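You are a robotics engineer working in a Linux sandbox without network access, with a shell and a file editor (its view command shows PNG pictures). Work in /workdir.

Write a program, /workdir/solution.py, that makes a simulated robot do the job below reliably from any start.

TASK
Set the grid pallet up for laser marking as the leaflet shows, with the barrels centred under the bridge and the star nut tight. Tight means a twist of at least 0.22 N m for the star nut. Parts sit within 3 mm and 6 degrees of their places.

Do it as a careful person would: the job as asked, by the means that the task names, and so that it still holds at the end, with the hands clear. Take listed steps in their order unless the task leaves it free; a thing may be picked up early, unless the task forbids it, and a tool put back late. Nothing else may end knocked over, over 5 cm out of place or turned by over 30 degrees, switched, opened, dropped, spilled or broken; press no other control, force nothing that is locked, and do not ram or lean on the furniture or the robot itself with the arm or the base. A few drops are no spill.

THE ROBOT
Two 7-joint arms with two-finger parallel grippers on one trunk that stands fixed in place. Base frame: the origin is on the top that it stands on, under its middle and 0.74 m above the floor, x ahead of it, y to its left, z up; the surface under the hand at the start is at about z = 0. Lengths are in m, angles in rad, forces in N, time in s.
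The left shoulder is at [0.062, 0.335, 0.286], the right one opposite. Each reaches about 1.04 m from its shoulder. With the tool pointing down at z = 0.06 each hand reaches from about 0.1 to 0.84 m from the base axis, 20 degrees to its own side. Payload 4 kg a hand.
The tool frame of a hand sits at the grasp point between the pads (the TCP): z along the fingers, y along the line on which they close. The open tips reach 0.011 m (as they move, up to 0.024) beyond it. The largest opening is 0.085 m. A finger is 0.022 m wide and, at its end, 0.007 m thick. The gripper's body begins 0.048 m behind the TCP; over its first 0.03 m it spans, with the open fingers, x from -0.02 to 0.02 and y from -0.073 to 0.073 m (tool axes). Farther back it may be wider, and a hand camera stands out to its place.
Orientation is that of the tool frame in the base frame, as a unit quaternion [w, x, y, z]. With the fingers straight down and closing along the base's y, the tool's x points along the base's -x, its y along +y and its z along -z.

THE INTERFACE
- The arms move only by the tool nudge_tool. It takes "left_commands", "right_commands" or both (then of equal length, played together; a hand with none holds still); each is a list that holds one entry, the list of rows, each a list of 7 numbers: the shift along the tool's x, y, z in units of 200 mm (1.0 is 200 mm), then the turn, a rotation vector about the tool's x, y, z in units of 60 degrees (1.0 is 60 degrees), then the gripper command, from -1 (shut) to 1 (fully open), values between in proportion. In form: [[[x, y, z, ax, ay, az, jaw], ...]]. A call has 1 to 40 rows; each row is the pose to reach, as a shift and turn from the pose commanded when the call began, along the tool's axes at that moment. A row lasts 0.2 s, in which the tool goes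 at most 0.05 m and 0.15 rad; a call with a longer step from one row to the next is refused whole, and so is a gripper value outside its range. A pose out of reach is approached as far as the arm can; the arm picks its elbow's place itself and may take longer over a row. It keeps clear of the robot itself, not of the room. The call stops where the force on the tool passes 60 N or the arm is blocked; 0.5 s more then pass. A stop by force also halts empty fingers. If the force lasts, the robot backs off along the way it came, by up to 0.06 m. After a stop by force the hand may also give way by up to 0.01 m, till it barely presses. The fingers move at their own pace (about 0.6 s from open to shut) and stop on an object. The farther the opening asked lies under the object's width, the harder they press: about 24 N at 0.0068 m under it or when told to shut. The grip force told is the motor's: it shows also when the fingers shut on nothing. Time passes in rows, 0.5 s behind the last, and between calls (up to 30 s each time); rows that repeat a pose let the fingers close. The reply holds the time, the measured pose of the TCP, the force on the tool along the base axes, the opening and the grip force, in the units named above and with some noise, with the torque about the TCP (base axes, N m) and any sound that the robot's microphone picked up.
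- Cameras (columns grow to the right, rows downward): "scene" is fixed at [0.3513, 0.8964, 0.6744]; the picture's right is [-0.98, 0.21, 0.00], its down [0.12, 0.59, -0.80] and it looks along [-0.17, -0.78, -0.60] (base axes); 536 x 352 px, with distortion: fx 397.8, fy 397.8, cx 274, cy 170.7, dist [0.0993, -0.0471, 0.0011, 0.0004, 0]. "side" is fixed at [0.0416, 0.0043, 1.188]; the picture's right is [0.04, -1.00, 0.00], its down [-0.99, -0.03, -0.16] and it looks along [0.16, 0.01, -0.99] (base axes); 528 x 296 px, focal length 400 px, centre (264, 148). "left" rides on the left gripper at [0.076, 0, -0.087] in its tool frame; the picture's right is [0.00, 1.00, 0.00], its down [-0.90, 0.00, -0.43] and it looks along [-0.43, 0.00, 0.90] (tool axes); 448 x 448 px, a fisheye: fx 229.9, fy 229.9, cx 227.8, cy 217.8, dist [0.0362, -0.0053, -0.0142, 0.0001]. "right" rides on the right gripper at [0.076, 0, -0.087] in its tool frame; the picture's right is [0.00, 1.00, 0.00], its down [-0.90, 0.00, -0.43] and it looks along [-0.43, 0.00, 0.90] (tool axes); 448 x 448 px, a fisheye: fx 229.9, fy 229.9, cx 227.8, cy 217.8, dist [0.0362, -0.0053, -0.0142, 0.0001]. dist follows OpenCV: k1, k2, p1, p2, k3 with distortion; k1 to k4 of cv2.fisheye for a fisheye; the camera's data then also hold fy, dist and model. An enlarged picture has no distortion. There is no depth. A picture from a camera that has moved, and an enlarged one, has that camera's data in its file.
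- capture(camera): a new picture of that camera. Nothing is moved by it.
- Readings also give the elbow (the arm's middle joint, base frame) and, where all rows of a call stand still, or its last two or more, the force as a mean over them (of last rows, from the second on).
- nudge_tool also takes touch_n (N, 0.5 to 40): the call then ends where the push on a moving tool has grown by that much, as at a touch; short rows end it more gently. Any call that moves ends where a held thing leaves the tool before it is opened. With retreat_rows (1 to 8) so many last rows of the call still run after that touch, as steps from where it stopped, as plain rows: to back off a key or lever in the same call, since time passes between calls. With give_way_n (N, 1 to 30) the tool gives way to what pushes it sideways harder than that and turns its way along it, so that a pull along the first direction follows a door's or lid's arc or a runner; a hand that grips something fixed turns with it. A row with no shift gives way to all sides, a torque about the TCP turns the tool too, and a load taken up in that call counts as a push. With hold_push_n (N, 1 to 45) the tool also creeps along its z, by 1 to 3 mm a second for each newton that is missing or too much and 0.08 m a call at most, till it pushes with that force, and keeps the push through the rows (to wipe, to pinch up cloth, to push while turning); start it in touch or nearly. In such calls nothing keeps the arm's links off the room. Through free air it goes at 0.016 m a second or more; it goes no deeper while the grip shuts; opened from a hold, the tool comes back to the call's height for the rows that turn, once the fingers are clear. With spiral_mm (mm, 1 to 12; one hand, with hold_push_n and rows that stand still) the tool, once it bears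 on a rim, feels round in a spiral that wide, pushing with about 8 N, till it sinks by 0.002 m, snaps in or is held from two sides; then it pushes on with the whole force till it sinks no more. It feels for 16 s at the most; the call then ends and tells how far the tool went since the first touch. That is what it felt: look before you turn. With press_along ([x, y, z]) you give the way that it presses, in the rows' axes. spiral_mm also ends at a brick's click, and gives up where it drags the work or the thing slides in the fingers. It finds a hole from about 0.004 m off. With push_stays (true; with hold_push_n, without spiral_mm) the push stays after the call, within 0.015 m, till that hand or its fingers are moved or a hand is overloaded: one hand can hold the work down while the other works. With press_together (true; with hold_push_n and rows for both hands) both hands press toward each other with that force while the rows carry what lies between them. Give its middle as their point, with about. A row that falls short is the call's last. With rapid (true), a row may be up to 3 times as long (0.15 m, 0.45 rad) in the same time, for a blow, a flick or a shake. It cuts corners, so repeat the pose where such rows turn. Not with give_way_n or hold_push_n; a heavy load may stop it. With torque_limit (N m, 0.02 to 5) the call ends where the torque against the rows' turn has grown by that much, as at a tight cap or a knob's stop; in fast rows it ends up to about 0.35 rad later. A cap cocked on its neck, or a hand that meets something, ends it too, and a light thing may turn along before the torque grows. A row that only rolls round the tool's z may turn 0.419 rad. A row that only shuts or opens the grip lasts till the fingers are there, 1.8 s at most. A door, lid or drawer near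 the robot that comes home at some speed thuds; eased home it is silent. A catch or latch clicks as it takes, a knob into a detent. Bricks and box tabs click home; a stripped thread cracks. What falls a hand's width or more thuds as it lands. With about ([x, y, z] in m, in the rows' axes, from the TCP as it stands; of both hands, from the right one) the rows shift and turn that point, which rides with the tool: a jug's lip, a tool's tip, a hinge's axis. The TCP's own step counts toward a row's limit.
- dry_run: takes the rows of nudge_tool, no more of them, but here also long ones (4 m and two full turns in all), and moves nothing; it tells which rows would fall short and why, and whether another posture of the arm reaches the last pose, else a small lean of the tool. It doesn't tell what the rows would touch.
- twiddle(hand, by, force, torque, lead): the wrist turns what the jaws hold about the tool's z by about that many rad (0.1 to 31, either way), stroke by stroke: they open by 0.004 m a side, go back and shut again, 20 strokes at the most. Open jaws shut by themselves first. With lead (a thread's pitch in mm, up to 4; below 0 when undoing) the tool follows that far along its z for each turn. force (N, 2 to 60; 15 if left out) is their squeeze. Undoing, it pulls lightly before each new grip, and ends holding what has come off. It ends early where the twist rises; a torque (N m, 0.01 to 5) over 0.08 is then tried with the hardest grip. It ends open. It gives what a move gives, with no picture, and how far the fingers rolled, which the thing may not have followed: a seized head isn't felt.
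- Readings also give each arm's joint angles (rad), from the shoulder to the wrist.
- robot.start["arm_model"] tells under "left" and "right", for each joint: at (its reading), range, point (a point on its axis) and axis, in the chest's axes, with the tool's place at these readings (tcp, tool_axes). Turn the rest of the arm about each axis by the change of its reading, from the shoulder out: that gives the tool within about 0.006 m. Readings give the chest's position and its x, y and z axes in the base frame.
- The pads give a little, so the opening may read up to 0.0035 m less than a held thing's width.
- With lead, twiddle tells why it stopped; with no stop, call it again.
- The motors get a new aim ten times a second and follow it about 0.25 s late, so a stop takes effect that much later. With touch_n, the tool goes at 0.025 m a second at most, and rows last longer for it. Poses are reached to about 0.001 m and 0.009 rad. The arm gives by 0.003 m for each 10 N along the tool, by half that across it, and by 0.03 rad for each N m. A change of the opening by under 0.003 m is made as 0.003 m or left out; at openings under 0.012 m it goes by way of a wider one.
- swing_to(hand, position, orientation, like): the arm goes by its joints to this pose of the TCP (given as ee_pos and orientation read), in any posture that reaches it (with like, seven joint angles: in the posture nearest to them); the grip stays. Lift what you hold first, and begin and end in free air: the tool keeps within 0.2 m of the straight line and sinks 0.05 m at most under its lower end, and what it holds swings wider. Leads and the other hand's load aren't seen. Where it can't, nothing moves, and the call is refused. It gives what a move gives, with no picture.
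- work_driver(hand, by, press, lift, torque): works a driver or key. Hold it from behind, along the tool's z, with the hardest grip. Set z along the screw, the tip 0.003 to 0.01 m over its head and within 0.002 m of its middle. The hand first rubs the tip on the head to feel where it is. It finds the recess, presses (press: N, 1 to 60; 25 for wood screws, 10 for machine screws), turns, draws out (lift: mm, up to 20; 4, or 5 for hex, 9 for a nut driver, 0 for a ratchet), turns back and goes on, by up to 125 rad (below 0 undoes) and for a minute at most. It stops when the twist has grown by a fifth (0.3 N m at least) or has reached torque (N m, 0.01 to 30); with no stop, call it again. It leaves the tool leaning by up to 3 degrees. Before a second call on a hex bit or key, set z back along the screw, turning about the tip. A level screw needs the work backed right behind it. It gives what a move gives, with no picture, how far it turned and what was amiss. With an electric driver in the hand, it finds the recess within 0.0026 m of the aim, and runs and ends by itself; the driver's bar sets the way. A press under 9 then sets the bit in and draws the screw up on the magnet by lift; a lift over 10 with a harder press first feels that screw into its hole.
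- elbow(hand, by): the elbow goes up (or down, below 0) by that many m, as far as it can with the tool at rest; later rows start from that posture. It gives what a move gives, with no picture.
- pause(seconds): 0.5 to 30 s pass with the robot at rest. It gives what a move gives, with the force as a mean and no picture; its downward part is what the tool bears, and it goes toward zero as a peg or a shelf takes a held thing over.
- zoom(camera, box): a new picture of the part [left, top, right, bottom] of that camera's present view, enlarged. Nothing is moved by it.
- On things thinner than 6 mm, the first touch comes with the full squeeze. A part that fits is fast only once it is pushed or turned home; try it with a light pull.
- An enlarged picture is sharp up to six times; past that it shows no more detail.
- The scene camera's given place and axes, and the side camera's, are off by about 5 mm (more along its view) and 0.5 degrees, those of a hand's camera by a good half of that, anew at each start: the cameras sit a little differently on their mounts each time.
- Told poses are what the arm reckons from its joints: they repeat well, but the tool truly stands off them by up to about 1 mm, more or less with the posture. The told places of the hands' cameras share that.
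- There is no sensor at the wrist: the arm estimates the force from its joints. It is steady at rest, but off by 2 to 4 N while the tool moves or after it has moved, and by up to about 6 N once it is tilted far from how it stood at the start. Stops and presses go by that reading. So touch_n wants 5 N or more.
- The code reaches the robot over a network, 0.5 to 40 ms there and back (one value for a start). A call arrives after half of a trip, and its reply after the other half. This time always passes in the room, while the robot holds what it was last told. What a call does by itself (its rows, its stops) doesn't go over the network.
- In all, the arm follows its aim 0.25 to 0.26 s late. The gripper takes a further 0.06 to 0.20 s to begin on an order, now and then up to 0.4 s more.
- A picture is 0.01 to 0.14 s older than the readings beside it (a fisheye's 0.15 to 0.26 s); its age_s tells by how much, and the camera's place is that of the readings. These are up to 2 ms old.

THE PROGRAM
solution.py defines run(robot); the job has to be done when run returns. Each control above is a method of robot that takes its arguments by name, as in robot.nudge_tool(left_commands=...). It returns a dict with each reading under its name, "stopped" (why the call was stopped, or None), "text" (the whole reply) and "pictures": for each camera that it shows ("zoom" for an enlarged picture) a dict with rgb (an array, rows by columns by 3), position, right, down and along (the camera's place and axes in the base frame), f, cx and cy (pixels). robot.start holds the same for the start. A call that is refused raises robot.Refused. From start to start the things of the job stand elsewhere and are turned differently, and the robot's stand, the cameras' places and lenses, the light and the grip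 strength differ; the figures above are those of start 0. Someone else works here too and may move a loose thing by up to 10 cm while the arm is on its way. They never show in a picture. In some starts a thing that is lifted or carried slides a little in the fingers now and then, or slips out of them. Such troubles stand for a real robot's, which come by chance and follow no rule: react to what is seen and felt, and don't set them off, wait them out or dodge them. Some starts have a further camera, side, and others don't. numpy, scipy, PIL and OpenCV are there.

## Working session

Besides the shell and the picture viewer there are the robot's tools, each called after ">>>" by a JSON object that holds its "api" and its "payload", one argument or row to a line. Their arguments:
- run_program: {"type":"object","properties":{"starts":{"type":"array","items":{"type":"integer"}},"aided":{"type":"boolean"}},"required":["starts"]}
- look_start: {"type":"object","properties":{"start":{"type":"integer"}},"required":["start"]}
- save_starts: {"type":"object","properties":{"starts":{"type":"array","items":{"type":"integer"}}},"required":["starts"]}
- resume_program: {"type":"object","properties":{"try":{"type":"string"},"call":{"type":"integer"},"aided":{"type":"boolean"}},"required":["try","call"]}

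Start 0 reads:
clock: 0.0
left_ee_pos: [0.4556, 0.0619, 0.3726]
left_orientation: [0.0, 0.0, 1.0, -0.001]
left_wrist_force: [0.0, 0.0, 0.0]
left_torque: [0.0, 0.0, 0.0]
left_width: 0.0853
left_finger_force: 0.0
left_joint angles: [0.452, 0.412, -0.237, 1.138, 0.094, 1.6, 2.475]
left_elbow: [0.2131, 0.2621, 0.6719]
right_ee_pos: [0.4837, -0.3959, 0.3504]
right_orientation: [0.0, 0.001, 1.0, -0.001]
right_wrist_force: [0.0, 0.0, 0.0]
right_torque: [0.0, 0.0, 0.0]
right_width: 0.0853
right_finger_force: 0.2
right_joint angles: [0.55, 0.387, 1.066, 1.414, -0.337, 1.534, -2.646]
right_elbow: [0.2051, -0.2521, 0.673]
chest position: [0.0001, -0.0001, 0.2858]
chest axes: [[1.0, 0.0, 0.0], [0.0, 1.0, 0.0], [0.0, 0.0, 1.0]]
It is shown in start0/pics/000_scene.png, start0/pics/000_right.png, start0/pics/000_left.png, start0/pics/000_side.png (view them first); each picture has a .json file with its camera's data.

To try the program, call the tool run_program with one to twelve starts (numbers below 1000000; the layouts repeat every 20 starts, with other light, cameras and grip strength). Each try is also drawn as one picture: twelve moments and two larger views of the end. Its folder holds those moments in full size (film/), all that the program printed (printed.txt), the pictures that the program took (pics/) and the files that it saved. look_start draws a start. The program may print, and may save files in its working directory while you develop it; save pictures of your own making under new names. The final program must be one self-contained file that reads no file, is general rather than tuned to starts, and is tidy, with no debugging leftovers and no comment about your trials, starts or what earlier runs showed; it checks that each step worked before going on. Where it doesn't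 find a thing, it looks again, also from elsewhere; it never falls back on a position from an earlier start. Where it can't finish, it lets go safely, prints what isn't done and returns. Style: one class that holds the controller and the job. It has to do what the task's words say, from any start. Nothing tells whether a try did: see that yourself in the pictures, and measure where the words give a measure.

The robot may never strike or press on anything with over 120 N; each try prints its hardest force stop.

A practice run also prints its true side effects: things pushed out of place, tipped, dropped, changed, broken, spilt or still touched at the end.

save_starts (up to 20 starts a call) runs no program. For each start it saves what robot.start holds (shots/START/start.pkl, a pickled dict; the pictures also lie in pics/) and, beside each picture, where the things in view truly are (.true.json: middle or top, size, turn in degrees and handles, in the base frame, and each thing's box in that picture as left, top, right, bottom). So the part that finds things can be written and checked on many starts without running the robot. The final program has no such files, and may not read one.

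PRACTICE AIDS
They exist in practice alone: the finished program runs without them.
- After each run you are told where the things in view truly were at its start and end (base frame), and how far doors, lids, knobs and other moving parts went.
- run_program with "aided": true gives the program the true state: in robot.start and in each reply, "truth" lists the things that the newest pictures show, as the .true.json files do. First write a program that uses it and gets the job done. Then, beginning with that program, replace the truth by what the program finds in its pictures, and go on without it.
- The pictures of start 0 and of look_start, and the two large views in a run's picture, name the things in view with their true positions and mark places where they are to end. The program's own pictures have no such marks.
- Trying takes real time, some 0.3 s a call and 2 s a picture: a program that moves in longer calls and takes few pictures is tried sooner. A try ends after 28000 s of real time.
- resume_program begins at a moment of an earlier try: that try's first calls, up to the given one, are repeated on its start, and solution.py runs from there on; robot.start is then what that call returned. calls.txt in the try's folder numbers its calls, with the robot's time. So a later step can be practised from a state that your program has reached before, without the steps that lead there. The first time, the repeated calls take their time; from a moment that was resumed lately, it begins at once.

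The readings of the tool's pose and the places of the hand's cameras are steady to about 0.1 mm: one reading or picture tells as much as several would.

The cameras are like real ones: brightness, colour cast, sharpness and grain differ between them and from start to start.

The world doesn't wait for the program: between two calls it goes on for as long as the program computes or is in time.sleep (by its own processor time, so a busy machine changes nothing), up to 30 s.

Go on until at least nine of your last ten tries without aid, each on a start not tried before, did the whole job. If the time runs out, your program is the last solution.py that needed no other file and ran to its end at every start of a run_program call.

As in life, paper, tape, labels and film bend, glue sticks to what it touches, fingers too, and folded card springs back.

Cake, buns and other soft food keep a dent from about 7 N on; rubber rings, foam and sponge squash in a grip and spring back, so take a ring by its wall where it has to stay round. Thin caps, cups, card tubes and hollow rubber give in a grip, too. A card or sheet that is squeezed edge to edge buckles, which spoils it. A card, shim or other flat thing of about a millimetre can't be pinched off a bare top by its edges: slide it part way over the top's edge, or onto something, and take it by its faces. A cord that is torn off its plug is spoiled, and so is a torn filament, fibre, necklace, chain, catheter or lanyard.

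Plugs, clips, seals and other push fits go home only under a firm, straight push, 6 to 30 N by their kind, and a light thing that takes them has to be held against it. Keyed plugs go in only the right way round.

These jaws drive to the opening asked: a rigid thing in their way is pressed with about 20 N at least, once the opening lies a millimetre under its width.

```bash
cd /workdir; ls -laR . | head -60; cat start0/pics/*.json
```

```text
.:
total 16
drwxr-xr-x  4 agent agent 4096 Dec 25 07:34 .
drwxr-xr-x 22 root  root  4096 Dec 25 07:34 ..
drwxr-xr-x  2 agent agent 4096 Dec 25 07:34 pics
drwxr-xr-x  3 agent agent 4096 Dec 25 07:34 start0

./pics:
total 8
drwxr-xr-x 2 agent agent 4096 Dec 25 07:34 .
drwxr-xr-x 4 agent agent 4096 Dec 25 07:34 ..

./start0:
total 12
drwxr-xr-x 3 agent agent 4096 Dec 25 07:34 .
drwxr-xr-x 4 agent agent 4096 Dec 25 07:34 ..
drwxr-xr-x 2 agent agent 4096 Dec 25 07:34 pics

./start0/pics:
total 1072
drwxr-xr-x 2 agent agent   4096 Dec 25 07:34 .
drwxr-xr-x 3 agent agent   4096 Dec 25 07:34 ..
-rw-r--r-- 1 agent agent    271 Jan  1  1970 000_left.json
-rw-r--r-- 1 agent agent 306392 Jan  1  1970 000_left.png
-rw-r--r-- 1 agent agent    273 Jan  1  1970 000_right.json
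-rw-r--r-- 1 agent agent 263475 Jan  1  1970 000_right.png
-rw-r--r-- 1 agent agent    276 Jan  1  1970 000_scene.json
-rw-r--r-- 1 agent agent 293388 Jan  1  1970 000_scene.png
-rw-r--r-- 1 agent agent    196 Jan  1  1970 000_side.json
-rw-r--r-- 1 agent agent 203505 Jan  1  1970 000_side.png
{"position": [0.3786, 0.0621, 0.4592], "right": [0.0003, 1.0, -0.0], "down": [0.9027, -0.0002, 0.4302], "along": [0.4302, -0.0002, -0.9027], "f": 229.9, "cx": 227.8, "cy": 217.8, "fy": 229.9, "dist": [0.0362, -0.0053, -0.0142, 0.0001], "model": "fisheye", "age_s": 0.184}{"position": [0.4081, -0.395, 0.4389], "right": [0.0011, 1.0, 0.0001], "down": [0.9028, -0.0011, 0.4302], "along": [0.4302, -0.0004, -0.9028], "f": 229.9, "cx": 227.8, "cy": 217.8, "fy": 229.9, "dist": [0.0362, -0.0053, -0.0142, 0.0001], "model": "fisheye", "age_s": 0.208}{"position": [0.3513, 0.8964, 0.6744], "right": [-0.9781, 0.2081, 0.0], "down": [0.1246, 0.5857, -0.8009], "along": [-0.1666, -0.7834, -0.5988], "f": 397.8, "cx": 274.0, "cy": 170.7, "fy": 397.8, "dist": [0.0993, -0.0471, 0.0011, 0.0004, 0], "model": "radial", "age_s": 0.086}{"position": [0.0416, 0.0043, 1.188], "right": [0.0353, -0.9994, 0.0], "down": [-0.986, -0.0348, -0.1628], "along": [0.1627, 0.0057, -0.9867], "f": 400.5, "cx": 264.0, "cy": 148.0, "age_s": 0.115}
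```

View /workdir/start0/pics/000_scene.png

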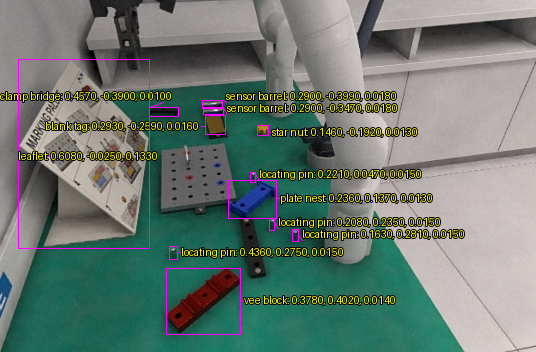

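View /workdir/start0/pics/000_right.png

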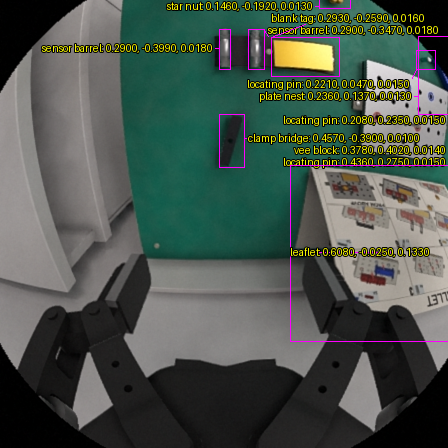

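View /workdir/start0/pics/000_left.png

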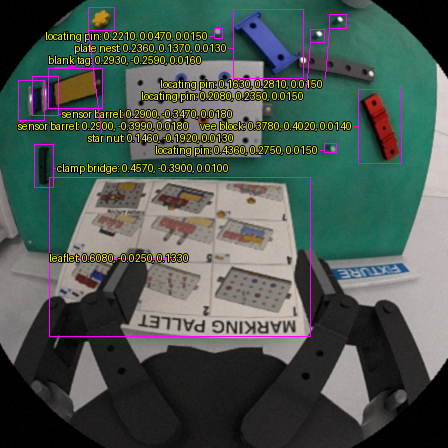

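View /workdir/start0/pics/000_side.png

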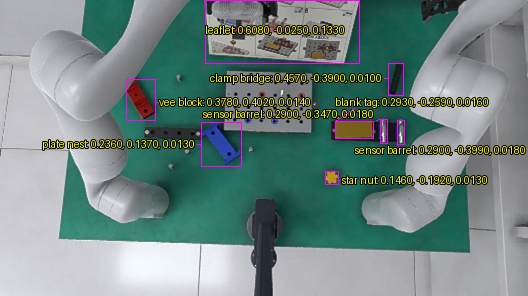

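>>> {"api": "save_starts", "payload": {
  "starts": [0,1,2,3,4,5,6,7,8,9,10,11,12,13,14,15,16,17,18,19]
}}

```text
shots/0: start.pkl, pics/000_scene.true.json, pics/000_right.true.json, pics/000_left.true.json, pics/000_side.true.json
shots/1: start.pkl, pics/000_scene.true.json, pics/000_right.true.json, pics/000_left.true.json, pics/000_side.true.json
shots/2: start.pkl, pics/000_scene.true.json, pics/000_right.true.json, pics/000_left.true.json, pics/000_side.true.json
shots/3: start.pkl, pics/000_scene.true.json, pics/000_right.true.json, pics/000_left.true.json, pics/000_side.true.json
shots/4: start.pkl, pics/000_scene.true.json, pics/000_right.true.json, pics/000_left.true.json, pics/000_side.true.json
shots/5: start.pkl, pics/000_scene.true.json, pics/000_right.true.json, pics/000_left.true.json, pics/000_side.true.json
shots/6: start.pkl, pics/000_scene.true.json, pics/000_right.true.json, pics/000_left.true.json, pics/000_side.true.json
shots/7: start.pkl, pics/000_scene.true.json, pics/000_right.true.json, pics/000_left.true.json, pics/000_side.true.json
shots/8: start.pkl, pics/000_scene.true.json, pics/000_right.true.json, pics/000_left.true.json, pics/000_side.true.json
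shots/9: start.pkl, pics/000_scene.true.json, pics/000_right.true.json, pics/000_left.true.json, pics/000_side.true.json
shots/10: start.pkl, pics/000_scene.true.json, pics/000_right.true.json, pics/000_left.true.json, pics/000_side.true.json
shots/11: start.pkl, pics/000_scene.true.json, pics/000_right.true.json, pics/000_left.true.json, pics/000_side.true.json
shots/12: start.pkl, pics/000_scene.true.json, pics/000_right.true.json, pics/000_left.true.json, pics/000_side.true.json
shots/13: start.pkl, pics/000_scene.true.json, pics/000_right.true.json, pics/000_left.true.json, pics/000_side.true.json
shots/14: start.pkl, pics/000_scene.true.json, pics/000_right.true.json, pics/000_left.true.json, pics/000_side.true.json
shots/15: start.pkl, pics/000_scene.true.json, pics/000_right.true.json, pics/000_left.true.json, pics/000_side.true.json
shots/16: start.pkl, pics/000_scene.true.json, pics/000_right.true.json, pics/000_left.true.json, pics/000_side.true.json
shots/17: start.pkl, pics/000_scene.true.json, pics/000_right.true.json, pics/000_left.true.json, pics/000_side.true.json
shots/18: start.pkl, pics/000_scene.true.json, pics/000_right.true.json, pics/000_left.true.json, pics/000_side.true.json
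shots/19: start.pkl, pics/000_scene.true.json, pics/000_right.true.json, pics/000_left.true.json, pics/000_side.true.json
```

```bash
cd /workdir; ls shots/0 shots/0/pics; cat shots/0/pics/000_side.true.json; nproc; free -g; python3 -c "import cv2,numpy,scipy,sys;print(cv2.__version__,numpy.__version__,scipy.__version__,sys.version)"
```

```text
shots/0:
pics
start.pkl

shots/0/pics:
000_left.json
000_left.png
000_left.true.json
000_right.json
000_right.png
000_right.true.json
000_scene.json
000_scene.png
000_scene.true.json
000_side.json
000_side.png
000_side.true.json
{"time_s": 0.0, "things": [{"name": "locating pin", "centre": [0.221, 0.047, 0.015], "size": [0.012, 0.012, 0.03], "yaw": -160.0, "tilt": 0, "foot_top_z": [0.0, 0.03]}, {"name": "locating pin", "centre": [0.436, 0.275, 0.015], "size": [0.012, 0.012, 0.03], "yaw": 73.0, "tilt": 0, "foot_top_z": [0.0, 0.03]}, {"name": "locating pin", "centre": [0.163, 0.281, 0.015], "size": [0.012, 0.012, 0.03], "yaw": 158.0, "tilt": 0, "foot_top_z": [0.0, 0.03]}, {"name": "locating pin", "centre": [0.208, 0.235, 0.015], "size": [0.012, 0.012, 0.03], "yaw": 168.0, "tilt": 0, "foot_top_z": [0.0, 0.03]}, {"name": "sensor barrel", "centre": [0.29, -0.347, 0.018], "size": [0.018, 0.018, 0.07], "yaw": -90.0, "tilt": 90, "foot_top_z": [0.008, 0.028], "box": [380, 119, 387, 143]}, {"name": "sensor barrel", "centre": [0.29, -0.399, 0.018], "size": [0.018, 0.018, 0.07], "yaw": -90.0, "tilt": 90, "foot_top_z": [0.009, 0.027], "box": [397, 120, 404, 144]}, {"name": "plate nest", "centre": [0.236, 0.137, 0.013], "size": [0.119, 0.059, 0.026], "yaw": -140.0, "tilt": 0, "foot_top_z": [0.0, 0.027], "box": [201, 122, 241, 166]}, {"name": "vee block", "centre": [0.378, 0.402, 0.014], "size": [0.148, 0.04, 0.028], "yaw": -146.0, "tilt": 0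, "foot_top_z": [0.0, 0.028], "box": [126, 79, 155, 120]}, {"name": "blank tag", "centre": [0.293, -0.259, 0.016], "size": [0.11, 0.05, 0.003], "yaw": -87.0, "tilt": 0, "foot_top_z": [0.014, 0.017], "box": [335, 121, 373, 138]}, {"name": "clamp bridge", "centre": [0.457, -0.39, 0.01], "size": [0.094, 0.02, 0.019], "yaw": -16.0, "tilt": 0, "foot_top_z": [0.0, 0.019], "box": [388, 63, 403, 95]}, {"name": "star nut", "centre": [0.146, -0.192, 0.013], "size": [0.038, 0.035, 0.025], "yaw": 39.0, "tilt": 0, "foot_top_z": [0.0, 0.025], "box": [325, 171, 338, 184]}, {"name": "leaflet", "centre": [0.608, -0.025, 0.133], "size": [0.42, 0.193, 0.265], "yaw": -92.0, "tilt": 0, "foot_top_z": [0.0, 0.265], "box": [205, 0, 359, 63]}]}2
               total        used        free      shared  buff/cache   available
Mem:               3           0           3           0           0           3
Swap:              0           0           0
4.12.0 2.3.5 1.16.1 3.13.15 (main, Aug  5 2026, 12:25:43) [GCC 15.3.0]
```

```bash
cd /workdir; cat > t0.py <<'E'
import pickle, json, numpy as np
s=pickle.load(open('shots/0/start.pkl','rb'))
for k,v in s.items():
    if k=='pictures':
        for c,p in v.items(): print(c,{a:(b.shape if a=='rgb' else b) for a,b in p.items()})
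    else: print(k,':',v)
E
python3 t0.py
python3 - <<'E'
import json,glob,pickle
for i in range(20):
    d={}
    fs=glob.glob(f'/workdir/shots/{i}/pics/*.true.json')
    t=json.load(open(fs[0]))
    s=pickle.load(open(f'/workdir/shots/{i}/start.pkl','rb'))
    print(i,len(fs),s['left_ee_pos'],s['right_ee_pos'], s['pictures']['scene']['position'],s['pictures']['scene']['rgb'].shape,s['pictures']['left']['rgb'].shape,s['pictures']['left']['f'])
    for x in t['things']: print('   ',x['name'],x['centre'],x['size'],x['yaw'],x['tilt'])
E
```

```text
stopped : None
text : clock: 0.0
left_ee_pos: [0.4556, 0.0619, 0.3726]
left_orientation: [0.0, 0.0, 1.0, -0.001]
left_wrist_force: [0.0, 0.0, 0.0]
left_torque: [0.0, 0.0, 0.0]
left_width: 0.0853
left_finger_force: 0.0
left_joint angles: [0.452, 0.412, -0.237, 1.138, 0.094, 1.6, 2.475]
left_elbow: [0.2131, 0.2621, 0.6719]
right_ee_pos: [0.4837, -0.3959, 0.3504]
right_orientation: [0.0, 0.001, 1.0, -0.001]
right_wrist_force: [0.0, 0.0, 0.0]
right_torque: [0.0, 0.0, 0.0]
right_width: 0.0853
right_finger_force: 0.2
right_joint angles: [0.55, 0.387, 1.066, 1.414, -0.337, 1.534, -2.646]
right_elbow: [0.2051, -0.2521, 0.673]
chest position: [0.0001, -0.0001, 0.2858]
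chest axes: [[1.0, 0.0, 0.0], [0.0, 1.0, 0.0], [0.0, 0.0, 1.0]]
clock : 0.0
left_ee_pos : [0.4556, 0.0619, 0.3726]
left_orientation : [0.0, 0.0, 1.0, -0.001]
left_wrist_force : [0.0, 0.0, 0.0]
left_torque : [0.0, 0.0, 0.0]
left_width : 0.0853
left_finger_force : 0.0
left_joint angles : [0.452, 0.412, -0.237, 1.138, 0.094, 1.6, 2.475]
left_elbow : [0.2131, 0.2621, 0.6719]
right_ee_pos : [0.4837, -0.3959, 0.3504]
right_orientation : [0.0, 0.001, 1.0, -0.001]
right_wrist_force : [0.0, 0.0, 0.0]
right_torque : [0.0, 0.0, 0.0]
right_width : 0.0853
right_finger_force : 0.2
right_joint angles : [0.55, 0.387, 1.066, 1.414, -0.337, 1.534, -2.646]
right_elbow : [0.2051, -0.2521, 0.673]
chest position : [0.0001, -0.0001, 0.2858]
chest axes : [[1.0, 0.0, 0.0], [0.0, 1.0, 0.0], [0.0, 0.0, 1.0]]
scene {'position': array([0.3513, 0.8964, 0.6744]), 'right': array([-0.9781,  0.2081,  0.    ]), 'down': array([ 0.1246,  0.5857, -0.8009]), 'along': array([-0.1666, -0.7834, -0.5988]), 'f': 397.8, 'cx': 274.0, 'cy': 170.7, 'fy': 397.8, 'dist': array([ 0.0993, -0.0471,  0.0011,  0.0004,  0.    ]), 'model': 'radial', 'age_s': 0.086, 'rgb': (352, 536, 3)}
right {'position': array([ 0.4081, -0.395 ,  0.4389]), 'right': array([1.1e-03, 1.0e+00, 1.0e-04]), 'down': array([ 0.9028, -0.0011,  0.4302]), 'along': array([ 4.302e-01, -4.000e-04, -9.028e-01]), 'f': 229.9, 'cx': 227.8, 'cy': 217.8, 'fy': 229.9, 'dist': array([ 0.0362, -0.0053, -0.0142,  0.0001]), 'model': 'fisheye', 'age_s': 0.208, 'rgb': (448, 448, 3)}
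left {'position': array([0.3786, 0.0621, 0.4592]), 'right': array([ 3.e-04,  1.e+00, -0.e+00]), 'down': array([ 9.027e-01, -2.000e-04,  4.302e-01]), 'along': array([ 4.302e-01, -2.000e-04, -9.027e-01]), 'f': 229.9, 'cx': 227.8, 'cy': 217.8, 'fy': 229.9, 'dist': array([ 0.0362, -0.0053, -0.0142,  0.0001]), 'model': 'fisheye', 'age_s': 0.184, 'rgb': (448, 448, 3)}
side {'position': array([0.0416, 0.0043, 1.188 ]), 'right': array([ 0.0353, -0.9994,  0.    ]), 'down': array([-0.986 , -0.0348, -0.1628]), 'along': array([ 0.1627,  0.0057, -0.9867]), 'f': 400.5, 'cx': 264.0, 'cy': 148.0, 'age_s': 0.115, 'rgb': (296, 528, 3)}
arm_model : {'left': {'at': [0.45169, 0.41225, -0.23789, 1.13778, 0.09372, 1.60099, 2.47453], 'range': [[-3.05433, 3.05433], [-2.19911, 2.19911], [-3.05433, 3.05433], [0.03491, 2.53073], [-3.05433, 3.05433], [-2.04204, 2.04204], [-3.05433, 3.05433]], 'point': [[0.06, 0.33, -0.1283], [0.0623, 0.3348, 0.0], [0.141, 0.3038, 0.1928], [0.2129, 0.262, 0.3861], [0.3726, 0.1281, 0.3932], [0.4556, 0.0624, 0.3965], [0.4555, 0.0621, 0.229]], 'axis': [[0.0, 0.0, -1.0], [0.4365, 0.8997, 0.0], [0.3605, -0.1749, 0.9162], [0.6185, 0.7801, -0.0945], [0.7851, -0.6186, 0.031], [0.619, 0.7854, -0.0009], [0.0002, -0.0012, -1.0]], 'slides': [False, False, False, False, False, False, False], 'tcp': [0.4556, 0.0619, 0.087], 'tool_axes': [[-1.0, 0.0004, -0.0002], [0.0004, 1.0, -0.0012], [0.0002, -0.0012, -1.0]]}, 'right': {'at': [0.54926, 0.38764, 1.06675, 1.41389, -0.33685, 1.53467, -2.64592], 'range': [[-3.05433, 3.05433], [-2.19911, 2.19911], [-3.05433, 3.05433], [0.03491, 2.53073], [-3.05433, 3.05433], [-2.04204, 2.04204], [-3.05433, 3.05433]], 'point': [[0.06, -0.33, -0.1283], [0.0628, -0.3346, 0.0], [0.134, -0.2985, 0.1948], [0.2046, -0.2517, 0.3875], [0.3905, -0.3456, 0.3779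], [0.4837, -0.3959, 0.3741], [0.4838, -0.3959, 0.2067]], 'axis': [[0.0, 0.0, 1.0], [-0.522, 0.8529, 0.0], [-0.3225, -0.1974, -0.9258], [0.4393, 0.8351, -0.3311], [-0.8786, 0.4763, 0.0357], [0.4765, 0.8792, -0.0008], [-0.0001, 0.001, 1.0]], 'slides': [False, False, False, False, False, False, False], 'tcp': [0.4838, -0.396, 0.0646], 'tool_axes': [[-1.0, 0.001, -0.0001], [0.001, 1.0, -0.001], [0.0001, -0.001, -1.0]]}}
0 4 [0.4556, 0.0619, 0.3726] [0.4837, -0.3959, 0.3504] [0.3513 0.8964 0.6744] (352, 536, 3) (448, 448, 3) 229.9
    locating pin [0.221, 0.047, 0.015] [0.012, 0.012, 0.03] -160.0 0
    locating pin [0.436, 0.275, 0.015] [0.012, 0.012, 0.03] 73.0 0
    locating pin [0.163, 0.281, 0.015] [0.012, 0.012, 0.03] 158.0 0
    locating pin [0.208, 0.235, 0.015] [0.012, 0.012, 0.03] 168.0 0
    sensor barrel [0.29, -0.347, 0.018] [0.018, 0.018, 0.07] -90.0 90
    sensor barrel [0.29, -0.399, 0.018] [0.018, 0.018, 0.07] -90.0 90
    plate nest [0.236, 0.137, 0.013] [0.119, 0.059, 0.026] -140.0 0
    vee block [0.378, 0.402, 0.014] [0.148, 0.04, 0.028] -146.0 0
    blank tag [0.293, -0.259, 0.016] [0.11, 0.05, 0.003] -87.0 0
    clamp bridge [0.457, -0.39, 0.01] [0.094, 0.02, 0.019] -16.0 0
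    star nut [0.146, -0.192, 0.013] [0.038, 0.035, 0.025] 39.0 0
    leaflet [0.608, -0.025, 0.133] [0.42, 0.193, 0.265] -92.0 0
1 4 [0.436, 0.1461, 0.3542] [0.4199, -0.1883, 0.3209] [0.2065 0.7994 0.9086] (352, 536, 3) (448, 448, 3) 229.9
    locating pin [0.206, 0.264, 0.015] [0.012, 0.012, 0.03] -1.0 0
    locating pin [0.143, 0.051, 0.015] [0.012, 0.012, 0.03] -96.0 0
    locating pin [0.235, 0.11, 0.015] [0.012, 0.012, 0.03] -45.0 0
    locating pin [0.344, 0.23, 0.015] [0.012, 0.012, 0.03] -105.0 0
    sensor barrel [0.29, -0.347, 0.018] [0.018, 0.018, 0.07] -90.0 90
    sensor barrel [0.29, -0.399, 0.018] [0.018, 0.018, 0.07] -90.0 90
    plate nest [0.4, 0.477, 0.013] [0.119, 0.059, 0.026] 84.0 0
    vee block [0.478, 0.333, 0.014] [0.148, 0.04, 0.028] 25.0 0
    blank tag [0.29, -0.253, 0.016] [0.11, 0.05, 0.003] -90.0 0
    clamp bridge [0.21, -0.1, 0.01] [0.094, 0.02, 0.019] -99.0 0
    star nut [0.515, -0.38, 0.013] [0.038, 0.035, 0.025] 163.0 0
    leaflet [0.606, 0.023, 0.133] [0.42, 0.193, 0.265] -84.0 0
2 4 [0.4564, -0.0552, 0.3831] [0.4046, -0.3645, 0.2995] [-0.1717 -0.6361  0.9825] (352, 536, 3) (448, 448, 3) 229.9
    locating pin [0.259, 0.314, 0.015] [0.012, 0.012, 0.03] 152.0 0
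    locating pin [0.158, 0.28, 0.015] [0.012, 0.012, 0.03] -84.0 0
    locating pin [0.1, 0.041, 0.015] [0.012, 0.012, 0.03] 85.0 0
    locating pin [0.423, 0.021, 0.015] [0.012, 0.012, 0.03] -77.0 0
    sensor barrel [0.24, -0.397, 0.018] [0.018, 0.018, 0.07] -90.0 90
    sensor barrel [0.24, -0.449, 0.018] [0.018, 0.018, 0.07] -90.0 90
    plate nest [0.354, 0.176, 0.013] [0.119, 0.059, 0.026] -64.0 0
    vee block [0.485, 0.318, 0.014] [0.148, 0.04, 0.028] -168.0 0
    blank tag [0.235, -0.313, 0.016] [0.11, 0.05, 0.003] -91.0 0
    clamp bridge [0.354, -0.513, 0.01] [0.094, 0.02, 0.019] -48.0 0
    star nut [0.257, -0.567, 0.013] [0.038, 0.035, 0.025] 76.0 0
    leaflet [0.562, -0.078, 0.133] [0.42, 0.193, 0.265] -92.0 0
3 4 [0.3892, 0.2448, 0.3737] [0.4558, -0.0578, 0.3736] [-0.4064  0.805   1.0624] (352, 536, 3) (448, 448, 3) 229.9
    locating pin [0.383, 0.249, 0.015] [0.012, 0.012, 0.03] -160.0 0
    locating pin [0.119, 0.452, 0.015] [0.012, 0.012, 0.03] -119.0 0
    locating pin [0.307, 0.509, 0.015] [0.012, 0.012, 0.03] -27.0 0
    locating pin [0.259, 0.319, 0.015] [0.012, 0.012, 0.03] 68.0 0
    sensor barrel [0.24, -0.297, 0.018] [0.018, 0.018, 0.07] -90.0 90
    sensor barrel [0.24, -0.349, 0.018] [0.018, 0.018, 0.07] -90.0 90
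    plate nest [0.501, 0.417, 0.013] [0.119, 0.059, 0.026] 51.0 0
    vee block [0.009, 0.179, 0.014] [0.148, 0.04, 0.028] 130.0 0
    blank tag [0.243, -0.203, 0.016] [0.11, 0.05, 0.003] -93.0 0
    clamp bridge [0.463, -0.279, 0.01] [0.094, 0.02, 0.019] -66.0 0
    star nut [0.397, -0.184, 0.013] [0.038, 0.035, 0.025] -143.0 0
    leaflet [0.547, 0.018, 0.133] [0.42, 0.193, 0.265] -87.0 0
4 4 [0.4532, 0.0764, 0.3784] [0.5018, -0.4362, 0.2772] [0.3996 0.9192 0.9349] (352, 536, 3) (448, 448, 3) 229.9
    locating pin [0.273, 0.055, 0.015] [0.012, 0.012, 0.03] -17.0 0
    locating pin [0.422, 0.149, 0.015] [0.012, 0.012, 0.03] 48.0 0
    locating pin [0.421, 0.111, 0.015] [0.012, 0.012, 0.03] -90.0 0
    locating pin [0.202, 0.06, 0.015] [0.012, 0.012, 0.03] 31.0 0
    sensor barrel [0.29, -0.447, 0.018] [0.018, 0.018, 0.07] -90.0 90
    sensor barrel [0.29, -0.499, 0.018] [0.018, 0.018, 0.07] -90.0 90
    plate nest [0.371, 0.287, 0.013] [0.119, 0.059, 0.026] -167.0 0
    vee block [0.068, 0.188, 0.014] [0.148, 0.04, 0.028] 15.0 0
    blank tag [0.286, -0.359, 0.016] [0.11, 0.05, 0.003] -89.0 0
    clamp bridge [0.488, -0.356, 0.01] [0.094, 0.02, 0.019] 19.0 0
    star nut [0.077, -0.133, 0.013] [0.038, 0.035, 0.025] -111.0 0
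    leaflet [0.563, -0.011, 0.133] [0.42, 0.193, 0.265] -89.0 0
5 4 [0.3592, 0.1118, 0.3714] [0.4096, -0.2105, 0.3699] [-0.5112 -0.8505  0.9566] (352, 536, 3) (448, 448, 3) 229.9
    locating pin [0.159, 0.211, 0.015] [0.012, 0.012, 0.03] 159.0 0
    locating pin [0.423, 0.171, 0.015] [0.012, 0.012, 0.03] -138.0 0
    locating pin [0.207, 0.379, 0.015] [0.012, 0.012, 0.03] -129.0 0
    locating pin [0.161, 0.122, 0.015] [0.012, 0.012, 0.03] -19.0 0
    sensor barrel [0.29, -0.347, 0.018] [0.018, 0.018, 0.07] -90.0 90
    sensor barrel [0.29, -0.399, 0.018] [0.018, 0.018, 0.07] -90.0 90
    plate nest [0.331, 0.253, 0.013] [0.119, 0.059, 0.026] -106.0 0
    vee block [0.47, 0.288, 0.014] [0.148, 0.04, 0.028] -56.0 0
    blank tag [0.289, -0.261, 0.016] [0.11, 0.05, 0.003] -88.0 0
    clamp bridge [0.192, -0.469, 0.01] [0.094, 0.02, 0.019] -40.0 0
    star nut [0.418, -0.25, 0.013] [0.038, 0.035, 0.025] 52.0 0
    leaflet [0.62, -0.057, 0.133] [0.42, 0.193, 0.265] -91.0 0
6 4 [0.4256, 0.1744, 0.3741] [0.4368, -0.1446, 0.3475] [ 0.4624 -0.6424  0.8532] (352, 536, 3) (448, 448, 3) 229.9
    locating pin [0.091, 0.254, 0.015] [0.012, 0.012, 0.03] 105.0 0
    locating pin [0.186, 0.164, 0.015] [0.012, 0.012, 0.03] -37.0 0
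    locating pin [0.343, 0.235, 0.015] [0.012, 0.012, 0.03] 97.0 0
    locating pin [0.263, 0.138, 0.015] [0.012, 0.012, 0.03] -44.0 0
    sensor barrel [0.29, -0.297, 0.018] [0.018, 0.018, 0.07] -90.0 90
    sensor barrel [0.29, -0.349, 0.018] [0.018, 0.018, 0.07] -90.0 90
    plate nest [0.2, 0.501, 0.013] [0.119, 0.059, 0.026] -142.0 0
    vee block [0.445, 0.262, 0.014] [0.148, 0.04, 0.028] -120.0 0
    blank tag [0.29, -0.203, 0.016] [0.11, 0.05, 0.003] -90.0 0
    clamp bridge [0.457, -0.204, 0.01] [0.094, 0.02, 0.019] 76.0 0
    star nut [0.389, -0.38, 0.013] [0.038, 0.035, 0.025] -62.0 0
    leaflet [0.614, 0.02, 0.133] [0.42, 0.193, 0.265] -90.0 0
7 4 [0.4305, 0.162, 0.3663] [0.4266, -0.1712, 0.3091] [0.3318 0.6956 0.8001] (352, 536, 3) (448, 448, 3) 229.9
    locating pin [0.309, 0.173, 0.015] [0.012, 0.012, 0.03] 19.0 0
    locating pin [0.137, 0.354, 0.015] [0.012, 0.012, 0.03] 156.0 0
    locating pin [0.334, 0.264, 0.015] [0.012, 0.012, 0.03] 72.0 0
    locating pin [0.259, 0.153, 0.015] [0.012, 0.012, 0.03] -112.0 0
    sensor barrel [0.29, -0.347, 0.018] [0.018, 0.018, 0.07] -90.0 90
    sensor barrel [0.29, -0.399, 0.018] [0.018, 0.018, 0.07] -90.0 90
    plate nest [0.39, 0.321, 0.013] [0.119, 0.059, 0.026] 88.0 0
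    vee block [0.555, 0.308, 0.014] [0.148, 0.04, 0.028] -80.0 0
    blank tag [0.29, -0.253, 0.016] [0.11, 0.05, 0.003] -90.0 0
    clamp bridge [0.454, -0.431, 0.01] [0.094, 0.02, 0.019] -13.0 0
    star nut [0.179, -0.264, 0.013] [0.038, 0.035, 0.025] 17.0 0
    leaflet [0.583, -0.064, 0.133] [0.42, 0.193, 0.265] -102.0 0
8 4 [0.4845, 0.3983, 0.3503] [0.3653, -0.09, 0.3623] [ 0.0593 -0.0562  1.0793] (352, 536, 3) (448, 448, 3) 229.9
    locating pin [0.404, 0.279, 0.015] [0.012, 0.012, 0.03] 91.0 0
    locating pin [0.2, 0.188, 0.015] [0.012, 0.012, 0.03] -125.0 0
    locating pin [0.377, 0.33, 0.015] [0.012, 0.012, 0.03] 127.0 0
    locating pin [0.233, 0.055, 0.015] [0.012, 0.012, 0.03] 163.0 0
    sensor barrel [0.29, -0.247, 0.018] [0.018, 0.018, 0.07] -90.0 90
    sensor barrel [0.29, -0.299, 0.018] [0.018, 0.018, 0.07] -90.0 90
    plate nest [0.457, 0.421, 0.013] [0.119, 0.059, 0.026] 122.0 0
    vee block [0.596, 0.422, 0.014] [0.148, 0.04, 0.028] 70.0 0
    blank tag [0.29, -0.153, 0.016] [0.11, 0.05, 0.003] -90.0 0
    clamp bridge [0.232, -0.03, 0.01] [0.094, 0.02, 0.019] 130.0 0
    star nut [0.107, -0.218, 0.013] [0.038, 0.035, 0.025] 82.0 0
    leaflet [0.597, 0.022, 0.133] [0.42, 0.193, 0.265] -92.0 0
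9 4 [0.3506, 0.1348, 0.3751] [0.4255, -0.1742, 0.3243] [0.184  0.786  0.7396] (352, 536, 3) (448, 448, 3) 229.9
    locating pin [0.14, 0.352, 0.015] [0.012, 0.012, 0.03] -58.0 0
    locating pin [0.224, 0.116, 0.015] [0.012, 0.012, 0.03] 49.0 0
    locating pin [0.219, 0.231, 0.015] [0.012, 0.012, 0.03] -36.0 0
    locating pin [0.101, 0.197, 0.015] [0.012, 0.012, 0.03] -116.0 0
    sensor barrel [0.29, -0.347, 0.018] [0.018, 0.018, 0.07] -90.0 90
    sensor barrel [0.29, -0.399, 0.018] [0.018, 0.018, 0.07] -90.0 90
    plate nest [0.354, 0.217, 0.013] [0.119, 0.059, 0.026] -71.0 0
    vee block [0.391, 0.396, 0.014] [0.148, 0.04, 0.028] -145.0 0
    blank tag [0.29, -0.253, 0.016] [0.11, 0.05, 0.003] -90.0 0
    clamp bridge [0.349, -0.149, 0.011] [0.094, 0.02, 0.019] -2.0 5
    star nut [0.151, -0.138, 0.013] [0.038, 0.035, 0.025] -136.0 0
    leaflet [0.569, 0.066, 0.133] [0.42, 0.193, 0.265] -92.0 0
10 4 [0.3957, 0.2338, 0.2902] [0.362, -0.1003, 0.3533] [ 0.6048 -0.7635  1.0754] (352, 536, 3) (448, 448, 3) 229.9
    locating pin [0.464, 0.339, 0.015] [0.012, 0.012, 0.03] 174.0 0
    locating pin [0.507, 0.491, 0.015] [0.012, 0.012, 0.03] -166.0 0
    locating pin [0.455, 0.292, 0.015] [0.012, 0.012, 0.03] -143.0 0
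    locating pin [0.546, 0.37, 0.015] [0.012, 0.012, 0.03] 121.0 0
    sensor barrel [0.29, -0.247, 0.018] [0.018, 0.018, 0.07] -90.0 90
    sensor barrel [0.29, -0.299, 0.018] [0.018, 0.018, 0.07] -90.0 90
    plate nest [0.309, 0.33, 0.013] [0.119, 0.059, 0.026] -104.0 0
    vee block [0.339, 0.553, 0.014] [0.148, 0.04, 0.028] 73.0 0
    blank tag [0.293, -0.162, 0.016] [0.11, 0.05, 0.003] -87.0 0
    clamp bridge [0.15, -0.074, 0.01] [0.094, 0.02, 0.019] -35.0 0
    star nut [0.162, -0.282, 0.013] [0.038, 0.035, 0.025] -32.0 0
    leaflet [0.61, 0.037, 0.133] [0.42, 0.193, 0.265] -86.0 0
11 4 [0.4595, -0.0058, 0.3828] [0.4219, -0.5548, 0.2787] [-0.1631 -1.2282  1.0246] (352, 536, 3) (448, 448, 3) 229.9
    locating pin [0.314, -0.009, 0.015] [0.012, 0.012, 0.03] -31.0 0
    locating pin [0.474, -0.129, 0.015] [0.012, 0.012, 0.03] -158.0 0
    locating pin [0.413, -0.026, 0.015] [0.012, 0.012, 0.03] 75.0 0
    locating pin [0.09, -0.085, 0.015] [0.012, 0.012, 0.03] -83.0 0
    sensor barrel [0.29, -0.547, 0.018] [0.018, 0.018, 0.07] -90.0 90
    sensor barrel [0.29, -0.599, 0.018] [0.018, 0.018, 0.07] -90.0 90
    plate nest [0.108, 0.19, 0.013] [0.119, 0.059, 0.026] -96.0 0
    vee block [0.5, 0.147, 0.014] [0.148, 0.04, 0.028] -4.0 0
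    blank tag [0.29, -0.453, 0.016] [0.11, 0.05, 0.003] -90.0 0
    clamp bridge [0.417, -0.67, 0.01] [0.094, 0.02, 0.019] 171.0 0
    star nut [0.427, -0.474, 0.013] [0.038, 0.035, 0.025] -89.0 0
    leaflet [0.599, -0.195, 0.133] [0.42, 0.193, 0.265] -89.0 0
12 4 [0.4592, 0.0197, 0.3765] [0.5139, -0.4805, 0.301] [0.5574 0.649  0.66  ] (352, 536, 3) (448, 448, 3) 229.9
    locating pin [0.368, 0.249, 0.015] [0.012, 0.012, 0.03] 99.0 0
    locating pin [0.422, 0.042, 0.015] [0.012, 0.012, 0.03] -127.0 0
    locating pin [0.19, 0.293, 0.015] [0.012, 0.012, 0.03] 22.0 0
    locating pin [0.452, 0.18, 0.015] [0.012, 0.012, 0.03] 106.0 0
    sensor barrel [0.29, -0.447, 0.018] [0.018, 0.018, 0.07] -90.0 90
    sensor barrel [0.29, -0.499, 0.018] [0.018, 0.018, 0.07] -90.0 90
    plate nest [0.1, 0.12, 0.013] [0.119, 0.059, 0.026] -27.0 0
    vee block [0.406, 0.087, 0.014] [0.148, 0.04, 0.028] -179.0 0
    blank tag [0.29, -0.353, 0.016] [0.11, 0.05, 0.003] -90.0 0
    clamp bridge [0.382, -0.301, 0.01] [0.094, 0.02, 0.019] 68.0 0
    star nut [0.18, -0.385, 0.013] [0.038, 0.035, 0.025] 5.0 0
    leaflet [0.613, -0.121, 0.133] [0.42, 0.193, 0.265] -92.0 0
13 4 [0.4592, 0.2916, 0.3351] [0.4389, -0.1392, 0.3241] [0.413  0.6739 0.8819] (352, 536, 3) (448, 448, 3) 229.9
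    locating pin [0.215, 0.056, 0.015] [0.012, 0.012, 0.03] 77.0 0
    locating pin [0.391, 0.188, 0.015] [0.012, 0.012, 0.03] -19.0 0
    locating pin [0.192, 0.26, 0.015] [0.012, 0.012, 0.03] -96.0 0
    locating pin [0.225, 0.164, 0.015] [0.012, 0.012, 0.03] -63.0 0
    sensor barrel [0.29, -0.297, 0.018] [0.018, 0.018, 0.07] -90.0 90
    sensor barrel [0.29, -0.349, 0.018] [0.018, 0.018, 0.07] -90.0 90
    plate nest [0.363, 0.405, 0.013] [0.119, 0.059, 0.026] -142.0 0
    vee block [0.493, 0.377, 0.014] [0.148, 0.04, 0.028] -75.0 0
    blank tag [0.29, -0.203, 0.016] [0.11, 0.05, 0.003] -90.0 0
    clamp bridge [0.393, -0.358, 0.01] [0.094, 0.02, 0.019] -77.0 0
    star nut [0.072, -0.109, 0.013] [0.038, 0.035, 0.025] 38.0 0
    leaflet [0.572, -0.076, 0.133] [0.42, 0.193, 0.265] -90.0 0
14 4 [0.4571, -0.0524, 0.3671] [0.4316, -0.6418, 0.2993] [ 0.0361 -1.0161  0.736 ] (352, 536, 3) (448, 448, 3) 229.9
    locating pin [0.305, 0.121, 0.015] [0.012, 0.012, 0.03] 77.0 0
    locating pin [0.183, -0.17, 0.015] [0.012, 0.012, 0.03] -94.0 0
    locating pin [0.261, -0.097, 0.015] [0.012, 0.012, 0.03] 159.0 0
    locating pin [0.221, 0.113, 0.015] [0.012, 0.012, 0.03] 149.0 0
    sensor barrel [0.29, -0.447, 0.018] [0.018, 0.018, 0.07] -90.0 90
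    sensor barrel [0.29, -0.499, 0.018] [0.018, 0.018, 0.07] -90.0 90
    plate nest [0.076, 0.145, 0.013] [0.119, 0.059, 0.026] 59.0 0
    vee block [0.457, 0.127, 0.014] [0.148, 0.04, 0.028] 102.0 0
    blank tag [0.291, -0.36, 0.016] [0.11, 0.05, 0.003] -86.0 0
    clamp bridge [0.16, -0.406, 0.01] [0.094, 0.02, 0.019] 113.0 0
    star nut [0.364, -0.293, 0.013] [0.038, 0.035, 0.025] -108.0 0
    leaflet [0.575, -0.263, 0.133] [0.42, 0.193, 0.265] -88.0 0
15 4 [0.487, 0.3954, 0.3186] [0.4432, -0.1209, 0.3101] [ 0.3676 -0.5986  0.8901] (352, 536, 3) (448, 448, 3) 229.9
    locating pin [0.137, 0.188, 0.015] [0.012, 0.012, 0.03] -6.0 0
    locating pin [0.109, 0.079, 0.015] [0.012, 0.012, 0.03] 105.0 0
    locating pin [0.096, 0.134, 0.015] [0.012, 0.012, 0.03] -130.0 0
    locating pin [0.28, 0.466, 0.015] [0.012, 0.012, 0.03] 134.0 0
    sensor barrel [0.24, -0.297, 0.018] [0.018, 0.018, 0.07] -90.0 90
    sensor barrel [0.24, -0.349, 0.018] [0.018, 0.018, 0.07] -90.0 90
    plate nest [0.37, 0.447, 0.013] [0.119, 0.059, 0.026] 80.0 0
    vee block [0.403, 0.313, 0.014] [0.148, 0.04, 0.028] -12.0 0
    blank tag [0.24, -0.203, 0.016] [0.11, 0.05, 0.003] -90.0 0
    clamp bridge [0.43, -0.306, 0.01] [0.094, 0.02, 0.019] 171.0 0
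    star nut [0.153, 0.029, 0.013] [0.038, 0.035, 0.025] -111.0 0
    leaflet [0.565, -0.013, 0.133] [0.42, 0.193, 0.265] -91.0 0
16 4 [0.4296, 0.1625, 0.3522] [0.4151, -0.1981, 0.3506] [0.5334 0.7677 0.7159] (352, 536, 3) (448, 448, 3) 229.9
    locating pin [0.271, 0.218, 0.015] [0.012, 0.012, 0.03] -58.0 0
    locating pin [0.192, 0.342, 0.015] [0.012, 0.012, 0.03] 131.0 0
    locating pin [0.243, 0.054, 0.015] [0.012, 0.012, 0.03] -96.0 0
    locating pin [0.155, 0.119, 0.015] [0.012, 0.012, 0.03] 41.0 0
    sensor barrel [0.29, -0.297, 0.018] [0.018, 0.018, 0.07] -90.0 90
    sensor barrel [0.29, -0.349, 0.018] [0.018, 0.018, 0.07] -90.0 90
    plate nest [0.406, 0.352, 0.013] [0.119, 0.059, 0.026] -141.0 0
    vee block [0.574, 0.342, 0.014] [0.148, 0.04, 0.028] -70.0 0
    blank tag [0.285, -0.204, 0.016] [0.11, 0.05, 0.003] -89.0 0
    clamp bridge [0.418, -0.29, 0.01] [0.094, 0.02, 0.019] -148.0 0
    star nut [0.409, -0.104, 0.013] [0.038, 0.035, 0.025] -12.0 0
    leaflet [0.614, 0.02, 0.133] [0.42, 0.193, 0.265] -90.0 0
17 4 [0.3329, 0.1752, 0.3719] [0.4168, -0.1953, 0.3364] [0.4995 0.6222 0.8462] (352, 536, 3) (448, 448, 3) 229.9
    locating pin [0.511, 0.288, 0.015] [0.012, 0.012, 0.03] -87.0 0
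    locating pin [0.202, 0.245, 0.015] [0.012, 0.012, 0.03] 68.0 0
    locating pin [0.352, 0.428, 0.015] [0.012, 0.012, 0.03] 173.0 0
    locating pin [0.481, 0.339, 0.015] [0.012, 0.012, 0.03] 169.0 0
    sensor barrel [0.29, -0.347, 0.018] [0.018, 0.018, 0.07] -90.0 90
    sensor barrel [0.29, -0.399, 0.018] [0.018, 0.018, 0.07] -90.0 90
    plate nest [0.37, 0.246, 0.013] [0.119, 0.059, 0.026] -94.0 0
    vee block [0.157, 0.131, 0.014] [0.148, 0.04, 0.028] 12.0 0
    blank tag [0.29, -0.253, 0.016] [0.11, 0.05, 0.003] -90.0 0
    clamp bridge [0.22, -0.095, 0.01] [0.094, 0.02, 0.019] -71.0 0
    star nut [0.511, -0.308, 0.013] [0.038, 0.035, 0.025] -33.0 0
    leaflet [0.587, -0.014, 0.133] [0.42, 0.193, 0.265] -92.0 0
18 4 [0.4131, 0.2025, 0.3049] [0.434, -0.1521, 0.2837] [ 0.4509 -0.723   0.6949] (352, 536, 3) (448, 448, 3) 229.9
    locating pin [0.215, 0.116, 0.015] [0.012, 0.012, 0.03] 6.0 0
    locating pin [0.256, 0.403, 0.015] [0.012, 0.012, 0.03] 97.0 0
    locating pin [0.323, 0.382, 0.015] [0.012, 0.012, 0.03] 64.0 0
    locating pin [0.475, -0.037, 0.015] [0.012, 0.012, 0.03] -123.0 0
    sensor barrel [0.29, -0.347, 0.018] [0.018, 0.018, 0.07] -90.0 90
    sensor barrel [0.29, -0.399, 0.018] [0.018, 0.018, 0.07] -90.0 90
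    plate nest [0.345, 0.248, 0.013] [0.119, 0.059, 0.026] 116.0 0
    vee block [0.475, 0.298, 0.014] [0.148, 0.04, 0.028] 74.0 0
    blank tag [0.29, -0.253, 0.016] [0.11, 0.05, 0.003] -90.0 0
    clamp bridge [0.24, -0.025, 0.01] [0.094, 0.02, 0.019] -111.0 0
    star nut [0.205, -0.156, 0.013] [0.038, 0.035, 0.025] 83.0 0
    leaflet [0.622, -0.013, 0.133] [0.42, 0.193, 0.265] -90.0 0
19 4 [0.4604, 0.0104, 0.3836] [0.4663, -0.4507, 0.375] [-0.3863 -0.9554  0.9128] (352, 536, 3) (448, 448, 3) 229.9
    locating pin [0.345, 0.147, 0.015] [0.012, 0.012, 0.03] 77.0 0
    locating pin [0.166, 0.042, 0.015] [0.012, 0.012, 0.03] -143.0 0
    locating pin [0.315, 0.299, 0.015] [0.012, 0.012, 0.03] -94.0 0
    locating pin [0.127, 0.176, 0.015] [0.012, 0.012, 0.03] 60.0 0
    sensor barrel [0.29, -0.397, 0.018] [0.018, 0.018, 0.07] -90.0 90
    sensor barrel [0.29, -0.449, 0.018] [0.018, 0.018, 0.07] -90.0 90
    plate nest [0.173, -0.087, 0.013] [0.119, 0.059, 0.026] 159.0 0
    vee block [0.486, 0.317, 0.014] [0.148, 0.04, 0.028] -1.0 0
    blank tag [0.29, -0.303, 0.016] [0.11, 0.05, 0.003] -90.0 0
    clamp bridge [0.427, -0.252, 0.01] [0.094, 0.02, 0.019] -34.0 0
    star nut [0.205, -0.308, 0.013] [0.038, 0.035, 0.025] 27.0 0
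    leaflet [0.611, -0.145, 0.133] [0.42, 0.193, 0.265] -92.0 0
```

```bash
cd /workdir; cat > solution.py <<'E'
import numpy as np, pickle
from PIL import Image
def run(robot):
    def z(cam,box,name):
        r=robot.zoom(camera=cam,box=box)
        p=r['pictures']['zoom']
        print(name,{k:(v.shape if k=='rgb' else v) for k,v in p.items()})
        print(r['text'])
        Image.fromarray(p['rgb']).save(name+'.png')
    z('left',[50,170,320,340],'z_all')
    z('left',[205,255,305,330],'z1')
    z('left',[120,50,280,170],'zp')
    z('scene',[15,55,155,250],'zs')
    z('side',[110,50,260,190],'zside')
    z('right',[200,0,360,100],'zr')
E
python3 - <<'E'
from PIL import Image
import glob
for cam in ['side','scene']:
    ims=[Image.open(f'/workdir/shots/{i}/pics/000_{cam}.png') for i in range(12)]
    w,h=ims[0].size
    M=Image.new('RGB',(w*3,h*4))
    for i,im in enumerate(ims): M.paste(im,((i%3)*w,(i//3)*h))
    M.save(f'/workdir/m_{cam}.png')
E
```

```text
(no output)
```

>>> {"api": "run_program", "payload": {
  "starts": [0]
}}

```text
start 0: the program ran to its end; ended at 1 s after 6 calls; force stops 0; side effects: none; picture: runs/002_start0/film.png
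truly, at the start (base frame, m): locating pin middle [0.221, 0.047, 0.015], turned -160.0 degrees; locating pin middle [0.436, 0.275, 0.015], turned 73.0 degrees; locating pin middle [0.163, 0.281, 0.015], turned 158.0 degrees; locating pin middle [0.208, 0.235, 0.015], turned 168.0 degrees; sensor barrel middle [0.29, -0.347, 0.018], turned -90.0 degrees; sensor barrel middle [0.29, -0.399, 0.018], turned -90.0 degrees; plate nest middle [0.236, 0.137, 0.013], turned -140.0 degrees; vee block middle [0.378, 0.402, 0.014], turned -146.0 degrees; blank tag middle [0.293, -0.259, 0.016], turned -87.0 degrees; clamp bridge middle [0.457, -0.39, 0.01], turned -16.0 degrees; star nut middle [0.146, -0.192, 0.013], turned 39.0 degrees; leaflet middle [0.608, -0.025, 0.133], turned -92.0 degrees
truly, at the end (base frame, m): locating pin middle [0.221, 0.047, 0.015], turned -160.0 degrees; locating pin middle [0.436, 0.275, 0.015], turned 73.0 degrees; locating pin middle [0.163, 0.281, 0.015], turned 158.0 degrees; locating pin middle [0.208, 0.235, 0.015], turned 168.0 degrees; sensor barrel middle [0.29, -0.347, 0.018], turned -90.0 degrees; sensor barrel middle [0.29, -0.399, 0.018], turned -90.0 degrees; plate nest middle [0.236, 0.137, 0.013], turned -140.0 degrees; vee block middle [0.378, 0.402, 0.014], turned -146.0 degrees; blank tag middle [0.293, -0.259, 0.016], turned -87.0 degrees; clamp bridge middle [0.457, -0.39, 0.01], turned -16.0 degrees; star nut middle [0.146, -0.192, 0.013], turned 39.0 degrees; leaflet middle [0.608, -0.025, 0.133], turned -92.0 degrees
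z_all {'position': array([0.3786, 0.062 , 0.4592]), 'right': array([ 0.e+00,  1.e+00, -4.e-04]), 'down': array([9.027e-01, 2.000e-04, 4.304e-01]), 'along': array([ 4.304e-01, -3.000e-04, -9.027e-01]), 'f': 289.1, 'cx': 313.6, 'cy': 153.6, 'age_s': 0.18, 'rgb': (448, 448, 3)}
1.26 times; it has an f, cx and cy of its own
z1 {'position': array([0.3786, 0.0619, 0.4592]), 'right': array([ 3.e-04,  1.e+00, -6.e-04]), 'down': array([ 0.9027, -0.    ,  0.4304]), 'along': array([ 4.304e-01, -7.000e-04, -9.027e-01]), 'f': 927.4, 'cx': 99.2, 'cy': -105.6, 'age_s': 0.177, 'rgb': (448, 448, 3)}
4.03 times; it has an f, cx and cy of its own
zp {'position': array([0.3786, 0.0619, 0.4592]), 'right': array([ 3.e-04,  1.e+00, -5.e-04]), 'down': array([ 9.027e-01, -1.000e-04,  4.303e-01]), 'along': array([ 4.303e-01, -6.000e-04, -9.027e-01]), 'f': 500.0, 'cx': 308.8, 'cy': 517.2, 'age_s': 0.197, 'rgb': (448, 448, 3)}
2.17 times; it has an f, cx and cy of its own
zs {'position': array([0.3513, 0.8964, 0.6744]), 'right': array([-0.9781,  0.2081,  0.    ]), 'down': array([ 0.1246,  0.5857, -0.8009]), 'along': array([-0.1666, -0.7834, -0.5988]), 'f': 725.4, 'cx': 499.4, 'cy': 208.0, 'age_s': 0.095, 'rgb': (351, 536, 3)}
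1.82 times; it has an f, cx and cy of its own
zside {'position': array([0.0416, 0.0043, 1.188 ]), 'right': array([ 0.0353, -0.9994,  0.    ]), 'down': array([-0.986 , -0.0348, -0.1628]), 'along': array([ 0.1627,  0.0057, -0.9867]), 'f': 846.9, 'cx': 431.0, 'cy': 207.2, 'age_s': 0.091, 'rgb': (296, 528, 3)}
2.11 times; it has an f, cx and cy of its own
zr {'position': array([ 0.4081, -0.395 ,  0.4389]), 'right': array([1.3e-03, 1.0e+00, 1.0e-04]), 'down': array([ 0.9027, -0.0012,  0.4303]), 'along': array([ 4.303e-01, -5.000e-04, -9.027e-01]), 'f': 379.3, 'cx': 65.2, 'cy': 644.9, 'age_s': 0.217, 'rgb': (448, 448, 3)}
1.65 times; it has an f, cx and cy of its own
```

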